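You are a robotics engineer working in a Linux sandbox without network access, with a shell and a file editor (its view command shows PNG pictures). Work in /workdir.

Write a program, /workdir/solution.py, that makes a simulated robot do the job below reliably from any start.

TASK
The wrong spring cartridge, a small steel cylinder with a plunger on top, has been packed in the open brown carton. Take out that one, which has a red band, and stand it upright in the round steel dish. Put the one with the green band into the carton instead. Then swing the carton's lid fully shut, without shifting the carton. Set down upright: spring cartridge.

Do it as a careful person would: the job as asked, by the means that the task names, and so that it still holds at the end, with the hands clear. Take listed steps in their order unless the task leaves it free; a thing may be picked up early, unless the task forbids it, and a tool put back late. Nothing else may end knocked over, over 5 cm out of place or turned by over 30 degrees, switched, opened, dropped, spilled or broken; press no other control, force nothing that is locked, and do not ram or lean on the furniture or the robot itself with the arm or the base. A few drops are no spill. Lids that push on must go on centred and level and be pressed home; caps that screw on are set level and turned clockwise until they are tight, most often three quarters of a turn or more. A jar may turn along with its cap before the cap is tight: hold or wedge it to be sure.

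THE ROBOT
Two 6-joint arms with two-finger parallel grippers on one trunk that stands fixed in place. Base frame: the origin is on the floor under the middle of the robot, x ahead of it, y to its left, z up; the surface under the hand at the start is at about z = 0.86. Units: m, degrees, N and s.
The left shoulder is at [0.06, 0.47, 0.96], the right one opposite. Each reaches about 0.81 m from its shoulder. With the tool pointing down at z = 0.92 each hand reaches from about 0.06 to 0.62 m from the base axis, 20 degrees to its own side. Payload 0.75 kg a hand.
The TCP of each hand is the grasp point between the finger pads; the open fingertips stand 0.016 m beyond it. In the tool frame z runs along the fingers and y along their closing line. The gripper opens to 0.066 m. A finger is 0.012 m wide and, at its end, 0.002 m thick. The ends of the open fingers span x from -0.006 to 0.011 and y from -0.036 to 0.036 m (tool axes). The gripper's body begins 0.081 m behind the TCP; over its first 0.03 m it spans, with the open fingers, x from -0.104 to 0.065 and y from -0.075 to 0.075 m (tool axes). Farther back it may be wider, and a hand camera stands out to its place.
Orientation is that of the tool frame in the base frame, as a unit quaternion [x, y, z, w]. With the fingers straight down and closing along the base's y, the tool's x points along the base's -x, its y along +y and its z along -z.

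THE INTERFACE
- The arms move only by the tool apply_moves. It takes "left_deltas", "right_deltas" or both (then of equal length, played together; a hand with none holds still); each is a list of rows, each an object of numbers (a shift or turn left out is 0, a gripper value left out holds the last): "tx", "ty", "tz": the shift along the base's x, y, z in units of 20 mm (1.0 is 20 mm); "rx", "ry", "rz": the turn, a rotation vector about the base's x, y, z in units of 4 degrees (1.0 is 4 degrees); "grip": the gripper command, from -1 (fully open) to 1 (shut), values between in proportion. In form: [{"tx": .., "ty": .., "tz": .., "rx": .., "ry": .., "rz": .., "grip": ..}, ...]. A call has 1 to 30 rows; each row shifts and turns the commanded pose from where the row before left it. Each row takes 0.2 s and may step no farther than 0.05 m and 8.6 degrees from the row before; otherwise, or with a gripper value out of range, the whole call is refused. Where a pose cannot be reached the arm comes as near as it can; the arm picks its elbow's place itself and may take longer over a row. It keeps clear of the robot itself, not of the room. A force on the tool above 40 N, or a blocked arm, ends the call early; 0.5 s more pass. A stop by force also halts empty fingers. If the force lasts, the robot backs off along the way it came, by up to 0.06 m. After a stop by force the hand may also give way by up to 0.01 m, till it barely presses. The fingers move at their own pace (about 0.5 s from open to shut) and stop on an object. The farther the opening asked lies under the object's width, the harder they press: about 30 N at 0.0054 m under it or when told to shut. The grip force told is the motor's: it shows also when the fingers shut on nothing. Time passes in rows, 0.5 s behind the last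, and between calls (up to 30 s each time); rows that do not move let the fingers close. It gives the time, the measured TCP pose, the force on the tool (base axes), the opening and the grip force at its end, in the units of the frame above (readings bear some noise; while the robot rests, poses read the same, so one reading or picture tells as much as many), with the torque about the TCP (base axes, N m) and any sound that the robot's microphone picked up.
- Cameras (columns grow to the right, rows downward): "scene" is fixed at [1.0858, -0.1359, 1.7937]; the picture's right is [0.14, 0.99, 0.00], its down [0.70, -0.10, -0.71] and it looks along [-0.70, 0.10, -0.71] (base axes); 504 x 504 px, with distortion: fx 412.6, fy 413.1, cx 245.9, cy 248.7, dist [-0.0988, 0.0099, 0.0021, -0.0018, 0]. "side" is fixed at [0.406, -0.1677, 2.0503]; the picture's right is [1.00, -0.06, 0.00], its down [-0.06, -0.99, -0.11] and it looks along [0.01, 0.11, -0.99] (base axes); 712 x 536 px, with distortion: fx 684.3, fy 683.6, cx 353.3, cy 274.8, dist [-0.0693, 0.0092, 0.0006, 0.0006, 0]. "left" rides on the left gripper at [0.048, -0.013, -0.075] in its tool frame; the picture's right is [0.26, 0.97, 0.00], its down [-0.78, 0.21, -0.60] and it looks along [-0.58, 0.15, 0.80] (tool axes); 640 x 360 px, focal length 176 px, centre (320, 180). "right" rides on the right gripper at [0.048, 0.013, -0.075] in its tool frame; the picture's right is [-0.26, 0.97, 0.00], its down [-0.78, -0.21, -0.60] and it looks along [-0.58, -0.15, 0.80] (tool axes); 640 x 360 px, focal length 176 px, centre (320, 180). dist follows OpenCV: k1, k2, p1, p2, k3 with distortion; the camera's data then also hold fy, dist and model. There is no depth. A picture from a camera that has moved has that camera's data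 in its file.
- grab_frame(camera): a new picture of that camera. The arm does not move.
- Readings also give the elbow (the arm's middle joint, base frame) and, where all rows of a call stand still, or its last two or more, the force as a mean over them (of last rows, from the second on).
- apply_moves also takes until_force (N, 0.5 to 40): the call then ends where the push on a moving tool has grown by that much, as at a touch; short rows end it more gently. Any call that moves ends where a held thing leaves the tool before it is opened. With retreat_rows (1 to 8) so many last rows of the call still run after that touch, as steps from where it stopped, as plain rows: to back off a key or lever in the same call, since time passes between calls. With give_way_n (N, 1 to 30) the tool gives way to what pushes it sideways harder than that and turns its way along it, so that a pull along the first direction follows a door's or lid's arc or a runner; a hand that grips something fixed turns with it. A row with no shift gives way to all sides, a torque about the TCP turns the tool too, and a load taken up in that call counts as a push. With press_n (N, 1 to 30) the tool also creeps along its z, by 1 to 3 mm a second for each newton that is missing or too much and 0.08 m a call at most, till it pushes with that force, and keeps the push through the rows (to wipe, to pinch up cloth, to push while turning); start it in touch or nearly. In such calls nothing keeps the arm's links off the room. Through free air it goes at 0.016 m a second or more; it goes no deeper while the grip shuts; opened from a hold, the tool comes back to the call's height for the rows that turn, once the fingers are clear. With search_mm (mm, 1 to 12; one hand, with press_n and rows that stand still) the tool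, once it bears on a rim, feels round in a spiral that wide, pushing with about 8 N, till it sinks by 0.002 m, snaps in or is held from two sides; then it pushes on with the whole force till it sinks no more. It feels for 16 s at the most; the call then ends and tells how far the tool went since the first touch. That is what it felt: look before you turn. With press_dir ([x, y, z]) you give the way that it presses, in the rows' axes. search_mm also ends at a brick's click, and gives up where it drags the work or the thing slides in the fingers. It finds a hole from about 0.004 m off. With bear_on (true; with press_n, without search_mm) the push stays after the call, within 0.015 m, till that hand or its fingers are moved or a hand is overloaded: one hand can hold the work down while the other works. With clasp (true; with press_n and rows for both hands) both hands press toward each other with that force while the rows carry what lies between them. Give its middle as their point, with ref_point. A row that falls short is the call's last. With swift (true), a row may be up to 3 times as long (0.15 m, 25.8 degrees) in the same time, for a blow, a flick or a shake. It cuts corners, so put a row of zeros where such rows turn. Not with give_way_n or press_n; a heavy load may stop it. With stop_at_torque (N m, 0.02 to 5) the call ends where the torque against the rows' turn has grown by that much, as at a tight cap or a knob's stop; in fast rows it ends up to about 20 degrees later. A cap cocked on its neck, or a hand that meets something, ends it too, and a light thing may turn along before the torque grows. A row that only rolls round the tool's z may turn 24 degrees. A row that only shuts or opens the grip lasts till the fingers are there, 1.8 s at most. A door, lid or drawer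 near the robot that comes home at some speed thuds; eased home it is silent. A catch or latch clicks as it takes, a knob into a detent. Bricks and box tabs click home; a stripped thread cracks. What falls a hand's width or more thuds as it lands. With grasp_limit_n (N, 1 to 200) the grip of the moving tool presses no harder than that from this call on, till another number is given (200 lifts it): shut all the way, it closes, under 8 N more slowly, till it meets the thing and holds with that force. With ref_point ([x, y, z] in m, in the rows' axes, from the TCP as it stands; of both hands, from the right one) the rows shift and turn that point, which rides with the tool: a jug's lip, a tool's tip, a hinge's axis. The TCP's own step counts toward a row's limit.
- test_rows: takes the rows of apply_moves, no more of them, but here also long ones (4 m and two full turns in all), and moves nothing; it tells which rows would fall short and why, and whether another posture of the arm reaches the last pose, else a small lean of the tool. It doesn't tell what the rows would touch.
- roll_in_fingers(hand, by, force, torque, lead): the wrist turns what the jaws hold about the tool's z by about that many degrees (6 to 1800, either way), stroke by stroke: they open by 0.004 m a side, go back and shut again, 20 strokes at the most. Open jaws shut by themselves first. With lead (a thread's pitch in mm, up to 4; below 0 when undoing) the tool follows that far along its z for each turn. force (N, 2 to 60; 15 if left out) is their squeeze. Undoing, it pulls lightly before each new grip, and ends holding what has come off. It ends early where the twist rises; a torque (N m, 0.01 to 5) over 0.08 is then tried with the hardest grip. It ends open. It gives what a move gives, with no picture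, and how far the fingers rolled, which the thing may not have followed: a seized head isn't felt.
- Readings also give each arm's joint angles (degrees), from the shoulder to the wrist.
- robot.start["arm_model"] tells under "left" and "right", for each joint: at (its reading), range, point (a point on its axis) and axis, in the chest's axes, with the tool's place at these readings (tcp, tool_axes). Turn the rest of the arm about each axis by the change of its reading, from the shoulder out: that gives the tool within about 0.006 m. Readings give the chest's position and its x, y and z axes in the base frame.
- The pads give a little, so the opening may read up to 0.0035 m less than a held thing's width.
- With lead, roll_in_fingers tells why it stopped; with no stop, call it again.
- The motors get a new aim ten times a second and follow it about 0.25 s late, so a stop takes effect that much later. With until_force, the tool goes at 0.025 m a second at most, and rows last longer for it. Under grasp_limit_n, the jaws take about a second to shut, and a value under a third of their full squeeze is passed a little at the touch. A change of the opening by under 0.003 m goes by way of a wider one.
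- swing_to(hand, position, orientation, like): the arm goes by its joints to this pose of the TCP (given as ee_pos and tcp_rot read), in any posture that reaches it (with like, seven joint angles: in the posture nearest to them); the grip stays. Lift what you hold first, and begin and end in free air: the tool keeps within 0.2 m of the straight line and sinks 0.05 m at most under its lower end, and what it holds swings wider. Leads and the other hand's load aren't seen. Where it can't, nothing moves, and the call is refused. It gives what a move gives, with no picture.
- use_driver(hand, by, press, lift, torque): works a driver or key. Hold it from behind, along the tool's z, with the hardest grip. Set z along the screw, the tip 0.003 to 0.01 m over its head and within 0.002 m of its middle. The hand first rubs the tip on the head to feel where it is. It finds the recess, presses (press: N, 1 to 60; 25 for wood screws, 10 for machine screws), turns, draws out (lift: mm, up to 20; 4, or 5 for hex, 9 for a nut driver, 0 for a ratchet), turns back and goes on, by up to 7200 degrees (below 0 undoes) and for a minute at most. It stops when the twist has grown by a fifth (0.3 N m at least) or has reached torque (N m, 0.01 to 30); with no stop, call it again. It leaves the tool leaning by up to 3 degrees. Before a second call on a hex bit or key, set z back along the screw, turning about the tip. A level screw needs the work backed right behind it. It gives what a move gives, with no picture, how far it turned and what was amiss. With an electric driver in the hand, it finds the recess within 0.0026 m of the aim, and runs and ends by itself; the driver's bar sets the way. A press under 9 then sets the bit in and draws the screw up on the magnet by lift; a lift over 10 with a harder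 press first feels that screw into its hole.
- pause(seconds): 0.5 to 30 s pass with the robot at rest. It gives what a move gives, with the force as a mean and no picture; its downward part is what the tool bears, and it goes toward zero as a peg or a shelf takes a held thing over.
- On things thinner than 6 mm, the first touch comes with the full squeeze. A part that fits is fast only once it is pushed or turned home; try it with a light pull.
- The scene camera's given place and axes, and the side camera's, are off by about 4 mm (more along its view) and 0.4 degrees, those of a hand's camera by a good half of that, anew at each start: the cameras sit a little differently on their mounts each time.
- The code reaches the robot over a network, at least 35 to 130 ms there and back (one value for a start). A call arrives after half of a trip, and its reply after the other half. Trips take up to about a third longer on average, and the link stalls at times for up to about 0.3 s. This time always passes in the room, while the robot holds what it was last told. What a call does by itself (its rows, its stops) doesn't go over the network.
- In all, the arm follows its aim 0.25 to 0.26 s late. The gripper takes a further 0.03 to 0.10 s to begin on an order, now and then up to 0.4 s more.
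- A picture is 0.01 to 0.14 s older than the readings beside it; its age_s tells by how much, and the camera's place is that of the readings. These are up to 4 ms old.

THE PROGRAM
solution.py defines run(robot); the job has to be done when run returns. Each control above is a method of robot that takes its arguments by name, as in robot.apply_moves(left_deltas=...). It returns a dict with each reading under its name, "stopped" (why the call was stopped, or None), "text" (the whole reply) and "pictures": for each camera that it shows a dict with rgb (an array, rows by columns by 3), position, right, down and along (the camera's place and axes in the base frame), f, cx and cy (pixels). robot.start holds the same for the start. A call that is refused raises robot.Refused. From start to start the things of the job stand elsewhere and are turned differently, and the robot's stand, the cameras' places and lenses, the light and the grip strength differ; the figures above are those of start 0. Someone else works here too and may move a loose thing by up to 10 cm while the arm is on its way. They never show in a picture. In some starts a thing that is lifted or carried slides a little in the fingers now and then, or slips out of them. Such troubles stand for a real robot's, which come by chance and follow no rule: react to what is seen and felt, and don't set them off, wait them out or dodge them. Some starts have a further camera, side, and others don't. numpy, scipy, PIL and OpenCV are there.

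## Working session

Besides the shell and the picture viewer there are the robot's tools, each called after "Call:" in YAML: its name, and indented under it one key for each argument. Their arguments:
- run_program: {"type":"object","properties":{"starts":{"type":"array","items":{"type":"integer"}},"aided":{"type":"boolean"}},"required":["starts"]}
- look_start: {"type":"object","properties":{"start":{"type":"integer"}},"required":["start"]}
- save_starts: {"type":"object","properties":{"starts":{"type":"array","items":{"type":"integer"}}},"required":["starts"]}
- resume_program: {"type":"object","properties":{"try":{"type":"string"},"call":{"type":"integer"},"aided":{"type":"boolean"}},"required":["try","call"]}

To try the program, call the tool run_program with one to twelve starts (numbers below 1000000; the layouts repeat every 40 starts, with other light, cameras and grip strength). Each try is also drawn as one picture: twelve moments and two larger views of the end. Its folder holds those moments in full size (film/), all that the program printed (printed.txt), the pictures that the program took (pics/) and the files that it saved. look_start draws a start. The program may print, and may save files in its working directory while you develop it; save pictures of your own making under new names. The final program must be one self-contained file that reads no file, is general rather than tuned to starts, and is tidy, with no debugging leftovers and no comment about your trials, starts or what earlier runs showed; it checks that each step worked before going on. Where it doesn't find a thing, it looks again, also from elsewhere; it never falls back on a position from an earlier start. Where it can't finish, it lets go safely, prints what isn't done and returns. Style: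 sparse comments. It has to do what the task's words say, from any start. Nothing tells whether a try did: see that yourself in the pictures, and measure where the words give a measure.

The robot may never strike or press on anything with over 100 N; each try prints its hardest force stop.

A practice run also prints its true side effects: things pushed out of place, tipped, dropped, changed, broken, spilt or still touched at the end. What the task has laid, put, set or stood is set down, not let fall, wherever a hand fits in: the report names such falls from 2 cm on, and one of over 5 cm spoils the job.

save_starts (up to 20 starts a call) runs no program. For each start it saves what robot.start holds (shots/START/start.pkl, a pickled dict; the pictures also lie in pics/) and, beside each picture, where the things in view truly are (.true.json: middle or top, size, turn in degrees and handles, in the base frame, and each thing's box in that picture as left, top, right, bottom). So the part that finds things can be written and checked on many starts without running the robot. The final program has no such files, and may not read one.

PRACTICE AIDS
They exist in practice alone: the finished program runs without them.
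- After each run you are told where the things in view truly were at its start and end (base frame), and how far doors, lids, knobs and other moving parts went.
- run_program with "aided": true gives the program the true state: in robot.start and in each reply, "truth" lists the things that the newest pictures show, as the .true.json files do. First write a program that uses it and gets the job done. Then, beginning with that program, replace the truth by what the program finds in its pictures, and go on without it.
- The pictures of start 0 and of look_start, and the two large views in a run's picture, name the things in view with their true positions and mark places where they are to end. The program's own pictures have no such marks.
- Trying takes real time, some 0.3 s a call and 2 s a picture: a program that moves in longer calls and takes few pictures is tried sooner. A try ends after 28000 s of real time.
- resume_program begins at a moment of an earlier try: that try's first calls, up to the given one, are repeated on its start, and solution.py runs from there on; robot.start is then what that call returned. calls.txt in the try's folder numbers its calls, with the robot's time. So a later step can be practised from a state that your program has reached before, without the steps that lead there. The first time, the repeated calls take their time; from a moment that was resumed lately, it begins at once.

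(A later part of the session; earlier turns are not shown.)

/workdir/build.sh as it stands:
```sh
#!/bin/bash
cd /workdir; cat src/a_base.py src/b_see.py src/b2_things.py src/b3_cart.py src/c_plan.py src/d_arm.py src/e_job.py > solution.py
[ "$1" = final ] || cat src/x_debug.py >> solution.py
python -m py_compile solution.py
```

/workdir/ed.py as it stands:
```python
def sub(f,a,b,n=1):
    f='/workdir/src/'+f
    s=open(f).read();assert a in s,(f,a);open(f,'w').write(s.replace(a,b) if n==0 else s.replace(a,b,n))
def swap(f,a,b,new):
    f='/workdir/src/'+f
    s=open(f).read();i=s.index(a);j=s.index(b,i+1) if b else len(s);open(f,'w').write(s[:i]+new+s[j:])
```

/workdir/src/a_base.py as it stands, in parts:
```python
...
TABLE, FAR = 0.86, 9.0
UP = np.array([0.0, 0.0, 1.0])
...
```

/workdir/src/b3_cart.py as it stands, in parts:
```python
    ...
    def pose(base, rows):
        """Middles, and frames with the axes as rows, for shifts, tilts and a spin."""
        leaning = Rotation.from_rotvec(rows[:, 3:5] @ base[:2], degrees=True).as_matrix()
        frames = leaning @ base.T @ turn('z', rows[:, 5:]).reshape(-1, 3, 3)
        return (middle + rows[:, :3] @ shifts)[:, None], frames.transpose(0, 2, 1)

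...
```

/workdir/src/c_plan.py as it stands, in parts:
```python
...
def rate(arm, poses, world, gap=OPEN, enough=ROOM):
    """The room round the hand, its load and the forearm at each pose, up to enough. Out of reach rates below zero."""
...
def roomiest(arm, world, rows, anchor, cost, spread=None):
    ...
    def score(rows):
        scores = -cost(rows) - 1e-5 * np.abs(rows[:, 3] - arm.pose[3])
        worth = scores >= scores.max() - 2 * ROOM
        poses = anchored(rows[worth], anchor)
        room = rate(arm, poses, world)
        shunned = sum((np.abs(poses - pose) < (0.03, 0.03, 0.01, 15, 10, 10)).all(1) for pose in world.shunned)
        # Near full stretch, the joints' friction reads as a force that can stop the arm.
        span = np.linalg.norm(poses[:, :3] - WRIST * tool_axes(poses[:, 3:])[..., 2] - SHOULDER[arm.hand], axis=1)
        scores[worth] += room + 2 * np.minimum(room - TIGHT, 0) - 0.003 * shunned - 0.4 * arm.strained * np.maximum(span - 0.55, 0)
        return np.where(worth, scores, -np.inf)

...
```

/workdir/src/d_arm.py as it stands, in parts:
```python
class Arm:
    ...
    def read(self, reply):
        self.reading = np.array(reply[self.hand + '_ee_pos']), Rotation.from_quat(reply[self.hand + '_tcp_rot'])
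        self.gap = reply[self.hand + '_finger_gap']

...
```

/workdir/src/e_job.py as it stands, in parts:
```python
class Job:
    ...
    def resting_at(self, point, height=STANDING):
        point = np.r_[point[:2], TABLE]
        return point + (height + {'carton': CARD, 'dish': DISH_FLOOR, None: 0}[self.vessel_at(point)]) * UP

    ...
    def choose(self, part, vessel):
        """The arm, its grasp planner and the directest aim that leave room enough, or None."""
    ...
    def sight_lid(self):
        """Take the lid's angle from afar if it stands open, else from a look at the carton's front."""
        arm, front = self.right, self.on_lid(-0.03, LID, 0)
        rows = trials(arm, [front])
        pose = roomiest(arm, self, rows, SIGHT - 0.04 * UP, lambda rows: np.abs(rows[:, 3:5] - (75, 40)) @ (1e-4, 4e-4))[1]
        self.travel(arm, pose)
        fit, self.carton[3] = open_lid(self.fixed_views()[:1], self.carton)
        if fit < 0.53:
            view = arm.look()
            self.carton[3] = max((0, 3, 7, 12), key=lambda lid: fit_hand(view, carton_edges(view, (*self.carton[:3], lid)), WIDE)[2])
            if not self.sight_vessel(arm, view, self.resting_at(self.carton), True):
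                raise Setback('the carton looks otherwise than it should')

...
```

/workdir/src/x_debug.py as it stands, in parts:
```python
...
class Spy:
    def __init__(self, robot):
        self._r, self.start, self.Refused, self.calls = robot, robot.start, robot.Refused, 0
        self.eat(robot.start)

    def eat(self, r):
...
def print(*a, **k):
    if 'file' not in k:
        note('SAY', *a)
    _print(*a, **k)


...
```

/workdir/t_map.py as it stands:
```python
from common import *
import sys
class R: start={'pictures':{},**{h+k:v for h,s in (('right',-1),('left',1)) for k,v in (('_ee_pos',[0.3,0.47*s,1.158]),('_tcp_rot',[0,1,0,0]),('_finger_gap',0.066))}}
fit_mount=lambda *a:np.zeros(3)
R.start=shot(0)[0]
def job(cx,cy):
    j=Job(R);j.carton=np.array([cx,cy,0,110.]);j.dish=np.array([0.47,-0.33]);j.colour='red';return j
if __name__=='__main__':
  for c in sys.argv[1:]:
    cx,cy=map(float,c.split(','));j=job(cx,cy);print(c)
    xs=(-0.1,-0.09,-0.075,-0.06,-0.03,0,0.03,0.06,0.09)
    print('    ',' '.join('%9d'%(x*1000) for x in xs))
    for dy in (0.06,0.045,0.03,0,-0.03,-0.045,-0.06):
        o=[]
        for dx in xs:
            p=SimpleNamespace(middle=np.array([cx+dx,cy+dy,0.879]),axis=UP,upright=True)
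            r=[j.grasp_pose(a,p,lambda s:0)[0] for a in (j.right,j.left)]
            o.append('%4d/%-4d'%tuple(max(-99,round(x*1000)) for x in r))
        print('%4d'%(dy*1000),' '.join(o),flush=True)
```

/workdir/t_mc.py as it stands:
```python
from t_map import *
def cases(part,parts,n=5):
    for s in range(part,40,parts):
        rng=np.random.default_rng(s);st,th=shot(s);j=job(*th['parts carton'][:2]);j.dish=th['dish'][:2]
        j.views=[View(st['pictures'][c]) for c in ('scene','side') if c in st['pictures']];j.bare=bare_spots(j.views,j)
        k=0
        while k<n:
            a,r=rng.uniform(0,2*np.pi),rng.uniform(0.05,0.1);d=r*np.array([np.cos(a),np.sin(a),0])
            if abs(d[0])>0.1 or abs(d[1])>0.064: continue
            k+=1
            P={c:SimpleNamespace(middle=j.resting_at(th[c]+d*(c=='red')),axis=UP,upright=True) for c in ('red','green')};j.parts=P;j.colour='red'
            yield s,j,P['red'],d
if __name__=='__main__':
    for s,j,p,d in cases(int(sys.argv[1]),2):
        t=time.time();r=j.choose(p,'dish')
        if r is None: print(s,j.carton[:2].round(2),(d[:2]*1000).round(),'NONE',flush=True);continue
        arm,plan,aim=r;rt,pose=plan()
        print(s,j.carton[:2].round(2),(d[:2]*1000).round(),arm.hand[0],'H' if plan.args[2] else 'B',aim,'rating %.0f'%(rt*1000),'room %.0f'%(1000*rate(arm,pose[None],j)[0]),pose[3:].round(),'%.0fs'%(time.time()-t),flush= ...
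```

```bash
cd /workdir && cat > t_nom.py <<'E'
from t_map import *
for c in ((.45,-.05),(.5,-.05),(.5,0),(.45,.05),(.55,.05)):
  for st in (False,True):
    j=job(*c);j.right.strained=st;j.bare=[np.array([0.33,-0.12,TABLE]),np.array([0.3,-0.25,TABLE]),np.array([0.36,-0.1,TABLE])]
    p=SimpleNamespace(middle=j.resting_at(j.carton),axis=UP,upright=True);j.parts={'red':p}
    arm,plan,aim=j.choose(p,'dish');rt,pose=plan()
    print(c,st,arm.hand[0],'H' if plan.args[2] else 'B',aim,'rating %.0f'%(rt*1000),'room %.0f'%(1000*rate(arm,pose[None],j)[0]),pose[3:].round(),flush=True)
E
export OMP_NUM_THREADS=1; python t_nom.py; (timeout 520 python t_mc.py 0 > o1 & timeout 520 python t_mc.py 1 > o2; wait); cat o1 o2 | wc -l; cat o1 o2 | grep NONE; cat o1 o2 | grep -v NONE | awk '{for(i=1;i<=NF;i++) if($i=="room") print $(i+1)}' | sort -n | uniq -c | tr '\n' ';'
```

```text
(0.45, -0.05) False r B dish rating 16 room 17 [-52.   0.   0.]
(0.45, -0.05) True r B dish rating 12 room 18 [-58.   5.  12.]
(0.5, -0.05) False r B dish rating 12 room 18 [-58.   5.  12.]
(0.5, -0.05) True r H dish rating 9 room 14 [ 56.  20. -10.]
(0.5, 0) False r B dish rating 7 room 12 [ 60.  16. -10.]
(0.5, 0) True l B stand rating -5 room 3 [-0. 28. -0.]
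(0.45, 0.05) False r B dish rating 4 room 9 [ 62.  19. -11.]
(0.45, 0.05) True l B stand rating -4 room 4 [ 0. 39.  0.]
(0.55, 0.05) False l B stand rating -2 room 4 [ 0. 28. -0.]
(0.55, 0.05) True l B stand rating -2 room 4 [ 0. 28. -0.]
200
1 [0.45 0.05] [ 33. -62.] NONE
5 [0.55 0.05] [-44.  28.] NONE
5 [0.55 0.05] [95. 30.] NONE
      1 -1;      2 1;      1 2;      1 3;      6 4;      9 5;      3 6;     13 7;     10 8;      8 9;      3 10;      6 11;     11 12;     14 13;      8 14;     16 15;     14 16;     12 17;     12 18;     24 19;     23 20;
```

```bash
cd /workdir && sed -i 's/0.4 \* arm.strained/0.2 * arm.strained/' src/c_plan.py && ./build.sh && OMP_NUM_THREADS=1 python t_nom.py | grep True; sed -n 29,32p runs/026_start89/calls.txt; python - <<'E'
import glob,re,numpy as np
o=[]
for d in sorted(glob.glob('runs/0[012]*')):
    try: L=open(d+'/moves.txt').read().split('\n')
    except: continue
    prev=None
    for l in L:
        m=re.search(r"'parts': \[\(\[(\d+), (-?\d+), (876)\], 0\)",l);c=re.search(r"'carton': \[(\d+), (-?\d+)",l)
        if not m or not c: prev=None;continue
        p=np.array([int(m[1])-int(c[1]),int(m[2])-int(c[2])])
        if prev is not None and abs(prev).max()<3 and np.linalg.norm(p)>30: o.append(p.tolist())
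        prev=p
print(o)
E
```

```text
(0.45, -0.05) True r B dish rating 12 room 18 [-58.   5.  12.]
(0.5, -0.05) True r H dish rating 10 room 19 [ 50.  16. -11.]
(0.5, 0) True r H dish rating 1 room 14 [ 53.  20. -11.]
(0.45, 0.05) True l B stand rating -4 room 4 [ 0. 39.  0.]
(0.55, 0.05) True l B stand rating -2 room 4 [ 0. 28. -0.]
29 43.3 s apply_moves
30 47.5 s apply_moves
31 47.6 s grab_frame
32 47.7 s grab_frame
[[-57, -14], [-59, -3], [-52, 50], [-56, 21], [-58, 0], [57, -19], [-86, 32], [79, 13], [-55, 20], [20, -52]]
```

Call:
resume_program:
  try: "026_start89"
  call: 30
  aided: true

```text
start 89: the program ran to its end; ended at 48 s after 0 calls; force stops 0; side effects: none; picture: runs/028_start89/film.png
truly, at the start (base frame, m): spring cartridge middle [0.5, 0.001, 0.876], turned -90.0 degrees; dish top [0.493, -0.283, 0.874], turned -67.0 degrees; spring cartridge middle [0.344, -0.227, 0.873], turned 22.0 degrees; parts carton middle [0.5, 0.0, 0.916], turned 0.0 degrees; carton lid middle [0.5, 0.111, 1.054], turned to 110.1 degrees (shut 0.0, open 175.0); cartridge plunger middle [0.344, -0.227, 0.892], slid to -0.0 (shut 0.0, open 0.009); sample key middle [0.57, 0.47, 0.888], slid to -0.0 (shut 0.0, open 0.002); tare key middle [0.57, 0.496, 0.888], slid to -0.0 (shut 0.0, open 0.002); steel parts dish middle [0.493, -0.283, 0.881], turned -67.0 degrees; gauge zero key middle [0.629, 0.335, 0.985], slid to -0.0 (shut 0.0, open 0.002); carton tuck flap middle [0.5, 0.127, 1.128], turned to -4.0 degrees (shut -4.0, open 35.0); gauge spindle middle [0.639, 0.335, 0.998], slid to -0.0 (shut 0.0, open 0.03); lifting lever middle [0.629, 0.271, 1.044], turned to 0.0 degrees (shut 0.0, open 30.0); tester power switch middle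 [0.578, 0.67, 0.895], turned to -35.0 degrees (shut -35.0, open 35.0)
truly, at the end (base frame, m): spring cartridge middle [0.52, -0.052, 0.876], turned -91.0 degrees; dish top [0.493, -0.283, 0.874], turned -67.0 degrees; spring cartridge middle [0.344, -0.227, 0.873], turned 22.0 degrees; parts carton middle [0.5, 0.0, 0.916], turned 0.0 degrees; carton lid middle [0.5, 0.111, 1.054], turned to 110.1 degrees (shut 0.0, open 175.0); cartridge plunger middle [0.344, -0.227, 0.892], slid to -0.0 (shut 0.0, open 0.009); sample key middle [0.57, 0.47, 0.888], slid to -0.0 (shut 0.0, open 0.002); tare key middle [0.57, 0.496, 0.888], slid to -0.0 (shut 0.0, open 0.002); steel parts dish middle [0.493, -0.283, 0.881], turned -67.0 degrees; gauge zero key middle [0.629, 0.335, 0.985], slid to -0.0 (shut 0.0, open 0.002); carton tuck flap middle [0.5, 0.127, 1.128], turned to -4.0 degrees (shut -4.0, open 35.0); gauge spindle middle [0.639, 0.335, 0.998], slid to -0.0 (shut 0.0, open 0.03); lifting lever middle [0.629, 0.271, 1.044], turned to 0.0 degrees (shut 0.0, open 30.0); tester power switch middle [0.578, 0.67, 0.895], turned to -35.0 degrees (shut -35.0, open 35.0)
truly, parts that move: carton lid turns from 0 (shut) to 175 (open) degrees: 110.1 at the start, 110.1 to 110.1 on the way, 110.1 at the end; cartridge plunger slides from 0 (shut) to 9 (open) mm: -0 at the start, -0 to -0 on the way, -0 at the end; sample key slides from 0 (shut) to 2 (open) mm: -0 at the start, -0 to -0 on the way, -0 at the end; tare key slides from 0 (shut) to 2 (open) mm: -0 at the start, -0 to -0 on the way, -0 at the end; gauge zero key slides from 0 (shut) to 2 (open) mm: -0 at the start, -0 to -0 on the way, -0 at the end; carton tuck flap turns from -4 (shut) to 35 (open) degrees: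 -4 at the start, -4 to -4 on the way, -4 at the end; gauge spindle slides from 0 (shut) to 30 (open) mm: -0 at the start, -0 to -0 on the way, -0 at the end; lifting lever turns from 0 (shut) to 30 (open) degrees: 0 at the start, 0 to 0 on the way, 0 at the end
right'), Arm(robot, 'left')
                            ~~~^^^^^^^^^^^^^^^^
  File "solution.py", line 682, in __init__
    self.mount = fit_mount(View(robot.start['pictures'][hand]), self.position, self.axes, self.gap)
                                ~~~~~~~~~~~~~~~~~~~~~~~^^^^^^
KeyError: 'right'
```

```bash
cd /workdir && python - <<'E'
from ed import *
sub('x_debug.py',"        self.eat(robot.start)\n","""        if 'left' not in robot.start['pictures']:
            self.start = dict(robot.start, pictures={c: robot.grab_frame(camera=c)['pictures'][c] for c in ('scene', 'side', 'left', 'right')})
        self.eat(robot.start)
""")
E
./build.sh
```

```text
(no output)
```

Call:
resume_program:
  try: "026_start89"
  call: 30
  aided: true

```text
start 89: the program ran to its end; ended at 448 s after 270 calls; force stops 0; side effects: none; picture: runs/029_start89/film.png
truly, at the start (base frame, m): spring cartridge middle [0.5, 0.001, 0.876], turned -90.0 degrees; dish top [0.493, -0.283, 0.874], turned -67.0 degrees; spring cartridge middle [0.344, -0.227, 0.873], turned 22.0 degrees; parts carton middle [0.5, 0.0, 0.916], turned 0.0 degrees; carton lid middle [0.5, 0.111, 1.054], turned to 110.1 degrees (shut 0.0, open 175.0); cartridge plunger middle [0.344, -0.227, 0.892], slid to -0.0 (shut 0.0, open 0.009); sample key middle [0.57, 0.47, 0.888], slid to -0.0 (shut 0.0, open 0.002); tare key middle [0.57, 0.496, 0.888], slid to -0.0 (shut 0.0, open 0.002); steel parts dish middle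 [0.493, -0.283, 0.881], turned -67.0 degrees; gauge zero key middle [0.629, 0.335, 0.985], slid to -0.0 (shut 0.0, open 0.002); carton tuck flap middle [0.5, 0.127, 1.128], turned to -4.0 degrees (shut -4.0, open 35.0); gauge spindle middle [0.639, 0.335, 0.998], slid to -0.0 (shut 0.0, open 0.03); lifting lever middle [0.629, 0.271, 1.044], turned to 0.0 degrees (shut 0.0, open 30.0); tester power switch middle [0.578, 0.67, 0.895], turned to -35.0 degrees (shut -35.0, open 35.0)
truly, at the end (base frame, m): spring cartridge middle [0.493, -0.292, 0.887], turned -97.0 degrees; dish top [0.493, -0.283, 0.874], turned -67.0 degrees; parts carton middle [0.5, 0.0, 0.916], turned 0.0 degrees; carton lid middle [0.5, -0.002, 0.972], turned to -0.0 degrees (shut 0.0, open 175.0); cartridge plunger middle [0.493, -0.292, 0.906], slid to -0.0 (shut 0.0, open 0.009); steel parts dish middle [0.493, -0.283, 0.881], turned -67.0 degrees; sample key middle [0.57, 0.47, 0.888], slid to -0.0 (shut 0.0, open 0.002); tare key middle [0.57, 0.496, 0.888], slid to -0.0 (shut 0.0, open 0.002); gauge zero key middle [0.629, 0.335, 0.985], slid to -0.0 (shut 0.0, open 0.002); gauge spindle middle [0.639, 0.335, 0.998], slid to -0.0 (shut 0.0, open 0.03); lifting lever middle [0.629, 0.271, 1.044], turned to 0.0 degrees (shut 0.0, open 30.0); tester power switch middle [0.578, 0.67, 0.895], turned to -35.0 degrees (shut -35.0, open 35.0)
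truly, parts that move: carton lid turns from 0 (shut) to 175 (open) degrees: 110.1 at the start, -0 to 110.3 on the way, -0 at the end; cartridge plunger slides from 0 (shut) to 9 (open) mm: -0 at the start, -0 to 1.2 on the way, -0 at the end; sample key slides from 0 (shut) to 2 (open) mm: -0 at the start, -0 to -0 on the way, -0 at the end; tare key slides from 0 (shut) to 2 (open) mm: -0 at the start, -0 to -0 on the way, -0 at the end; gauge zero key slides from 0 (shut) to 2 (open) mm: -0 at the start, -0 to -0 on the way, -0 at the end; carton tuck flap turns from -4 (shut) to 35 (open) degrees: -4 at the start, -4 to -0.6 on the way, -0.6 at the end; gauge spindle slides from 0 (shut) to 30 (open) mm: -0 at the start, -0 to -0 on the way, -0 at the end; lifting lever turns from 0 (shut) to 30 (open) degrees: 0 at the start, 0 to 0 on the way, 0 at the end
Trying again: the cartridge slipped out of the fingers.
Trying again: the cartridge slipped out of the fingers.
Done.
```

```bash
cd /workdir && python br.py 29_89 | cut -c1-900; python br.py 29_89 40 160 | grep -E "way|grasp|#" | cut -c1-140 | head -40
```

```text
029_start89 choose r head dish -16 68:pick gap0.0125 99:put dish touch -3 load ([5, 0, 32], 7) choose r body carton 10 158:pick gap0.0215 182:put carton 185:!!SLIP 185:<the cartridge slipped out of the fingers.> choose r body stand 3 195:pick gap0.0209 216:put stand 219:!!SLIP 219:<the cartridge slipped out of the fingers.> choose r body stand 7 229:pick gap0.0286 250:put stand touch -2 load ([1, 0, 7], -51) choose r body carton 10 293:pick gap0.0215 312:put carton touch -1 load ([2, -1, 12], 21) 391:swing_lid lidseen 3.0 3.8 open 0.48 423:press_lid 434:!!None [heard: thud] touch 2 load None lidseen 0.0 -0.0 open 0.47 447:<Done.> 447 DONE 266 {[([493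, -292, 887], 0)], [493, -283], [500, 0, 0.0], -0.0}
  47.5 #0 call 1 scene {[([520, -52, 876], 0), ([344, -227, 873], 0)], [493, -283], [500, 0, 0.0], 110.1}
  47.5 #1 call 2 side {[([520, -52, 876], 0), ([344, -227, 873], 0)], [493, -283], [500, 0, 0.0], 110.1}
  54.4 #2 call 5 right {[([520, -52, 876], 0), ([344, -227, 873], 0)], [493, -283], [500, 0, 0.0], 110.1}
  57.9 #3 call 7 right {[([520, -52, 876], 0), ([344, -227, 873], 0)], [493, -283], [500, 0, 0.0], 110.1}
  62.5 #4 call 9 right {[([520, -52, 876], 0), ([344, -227, 873], 0)], [493, -283], [500, 0, 0.0], 110.1}
  68.5 #5 call 12 right {[([520, -52, 876], 0), ([344, -227, 873], 0)], [493, -283], [500, 0, 0.0], 110.1}
  68.5    grasp right 0.0 -24 [513 -43 891][-97   6  27]
  68.5    grasp left 0.0 -564 [510 -40 889][-69  45  32]
  68.5    grasp right 0.017 -16 [512 -44 908][-94   7  27]
  68.5    grasp left 0.017 -570 [510 -40 906][-68  45  30]
  68.5    grasp right 0.0 -29 [513 -43 891][-97   6  27]
  68.5    grasp left 0.0 -42 [510 -40 889][-69  45  32]
  68.5    grasp right 0.017 -21 [512 -44 908][-94   7  27]
  68.5    grasp left 0.017 -35 [513 -38 907][  2  38 -18]
  68.5    grasp right 0.017 -16 [512 -44 908][-94   7  27]
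  77.9    grasp right 0.017 -16 [512 -44 908][-94   7  27]
  77.9    way [512 -44 908][-94   7  27] [ 509  -20 1028][-69  -2  33] [ 4  8 18 20 20 20 20 20 20]
  81.7 #6 call 15 right {[([520, -52, 876], 0), ([344, -227, 873], 0)], [493, -283], [500, 0, 0.0], 110.1}
  81.7    grasp right 0.017 -10 [511 -44 908][-94   7  25]
  81.7    way [511 -44 908][-94   7  25] [ 513  -29 1028][-74  -2  31] [ 5  9 19 20 20 20 20 20 20]
  85.6 #7 call 18 right {[([520, -52, 876], 0), ([344, -227, 873], 0)], [493, -283], [500, 0, 0.0], 110.1}
  90.0 #8 call 22 right {[([520, -52, 876], 0), ([344, -227, 873], 0)], [493, -283], [500, 0, 0.0], 110.1}
  95.5 #9 call 27 right {[([520, -52, 876], 0), ([344, -227, 873], 0)], [493, -283], [500, 0, 0.0], 110.1}
  97.2 #10 call 29 right {[([520, -52, 876], 0), ([344, -227, 873], 0)], [493, -283], [500, 0, 0.0], 110.1}
  99.6    way [ 490 -281  920][-94   7   0] [ 490 -281 1055][-94   7   0] [20 20 20 20 20 20 20 20 20 20]
  99.6    way [515 -44 908][-94   7  25] [ 516  -26 1058][-74  -5  37] [-68   4  14  19  20  20  20  20  20  20  20]
 117.5 #11 call 44 right {[([485, -289, 1026], 12), ([344, -227, 873], 0)], [493, -283], [500, 0, 0.0], 110.2}
 117.5    way [ 495 -285  922][-97   7   0] [ 495 -285 1057][-97   7   0] [20 20 20 20 20 20 20 20 20 20]
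 120.6 #12 call 47 right {[([491, -294, 976], 14), ([344, -227, 873], 0)], [493, -283], [500, 0, 0.0], 110.2}
 122.4 #13 call 49 right {[([490, -294, 933], 13), ([344, -227, 873], 0)], [493, -283], [500, 0, 0.0], 110.2}
 124.0 #14 call 51 right {[([489, -292, 908], 13), ([344, -227, 873], 0)], [493, -283], [500, 0, 0.0], 110.2}
 134.7    way [ 494 -282  932][-97   7   0] [ 494 -282 1037][-97   7   0] [20 20 20 20 20 20 20 20]
 141.9 #15 call 65 scene {[([493, -292, 887], 0), ([344, -227, 873], 0)], [493, -283], [500, 0, 0.0], 110.2}
 141.9 #16 call 66 side {[([493, -292, 887], 0), ([344, -227, 873], 0)], [493, -283], [500, 0, 0.0], 110.2}
 146.8 #17 call 68 right {[([493, -292, 887], 0), ([344, -227, 873], 0)], [493, -283], [500, 0, 0.0], 110.2}
 153.7 #18 call 70 scene {[([493, -292, 887], 0), ([344, -227, 873], 0)], [493, -283], [500, 0, 0.0], 110.2}
 153.7 #19 call 71 side {[([493, -292, 887], 0), ([344, -227, 873], 0)], [493, -283], [500, 0, 0.0], 110.2}
 158.7 #20 call 73 right {[([493, -292, 887], 0), ([344, -227, 873], 0)], [493, -283], [500, 0, 0.0], 110.2}
 158.7    grasp right 0.0 10 [ 340 -224  889][41 20  0]
 158.7    grasp right 0.0 10 [ 340 -224  889][41 20  0]
```

```bash
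cd /workdir && sed -i 's/if fit < 0.53:/if fit < 0.58:/' src/e_job.py && ./build.sh && cp -r src old/src_v29
```

```text
(no output)
```

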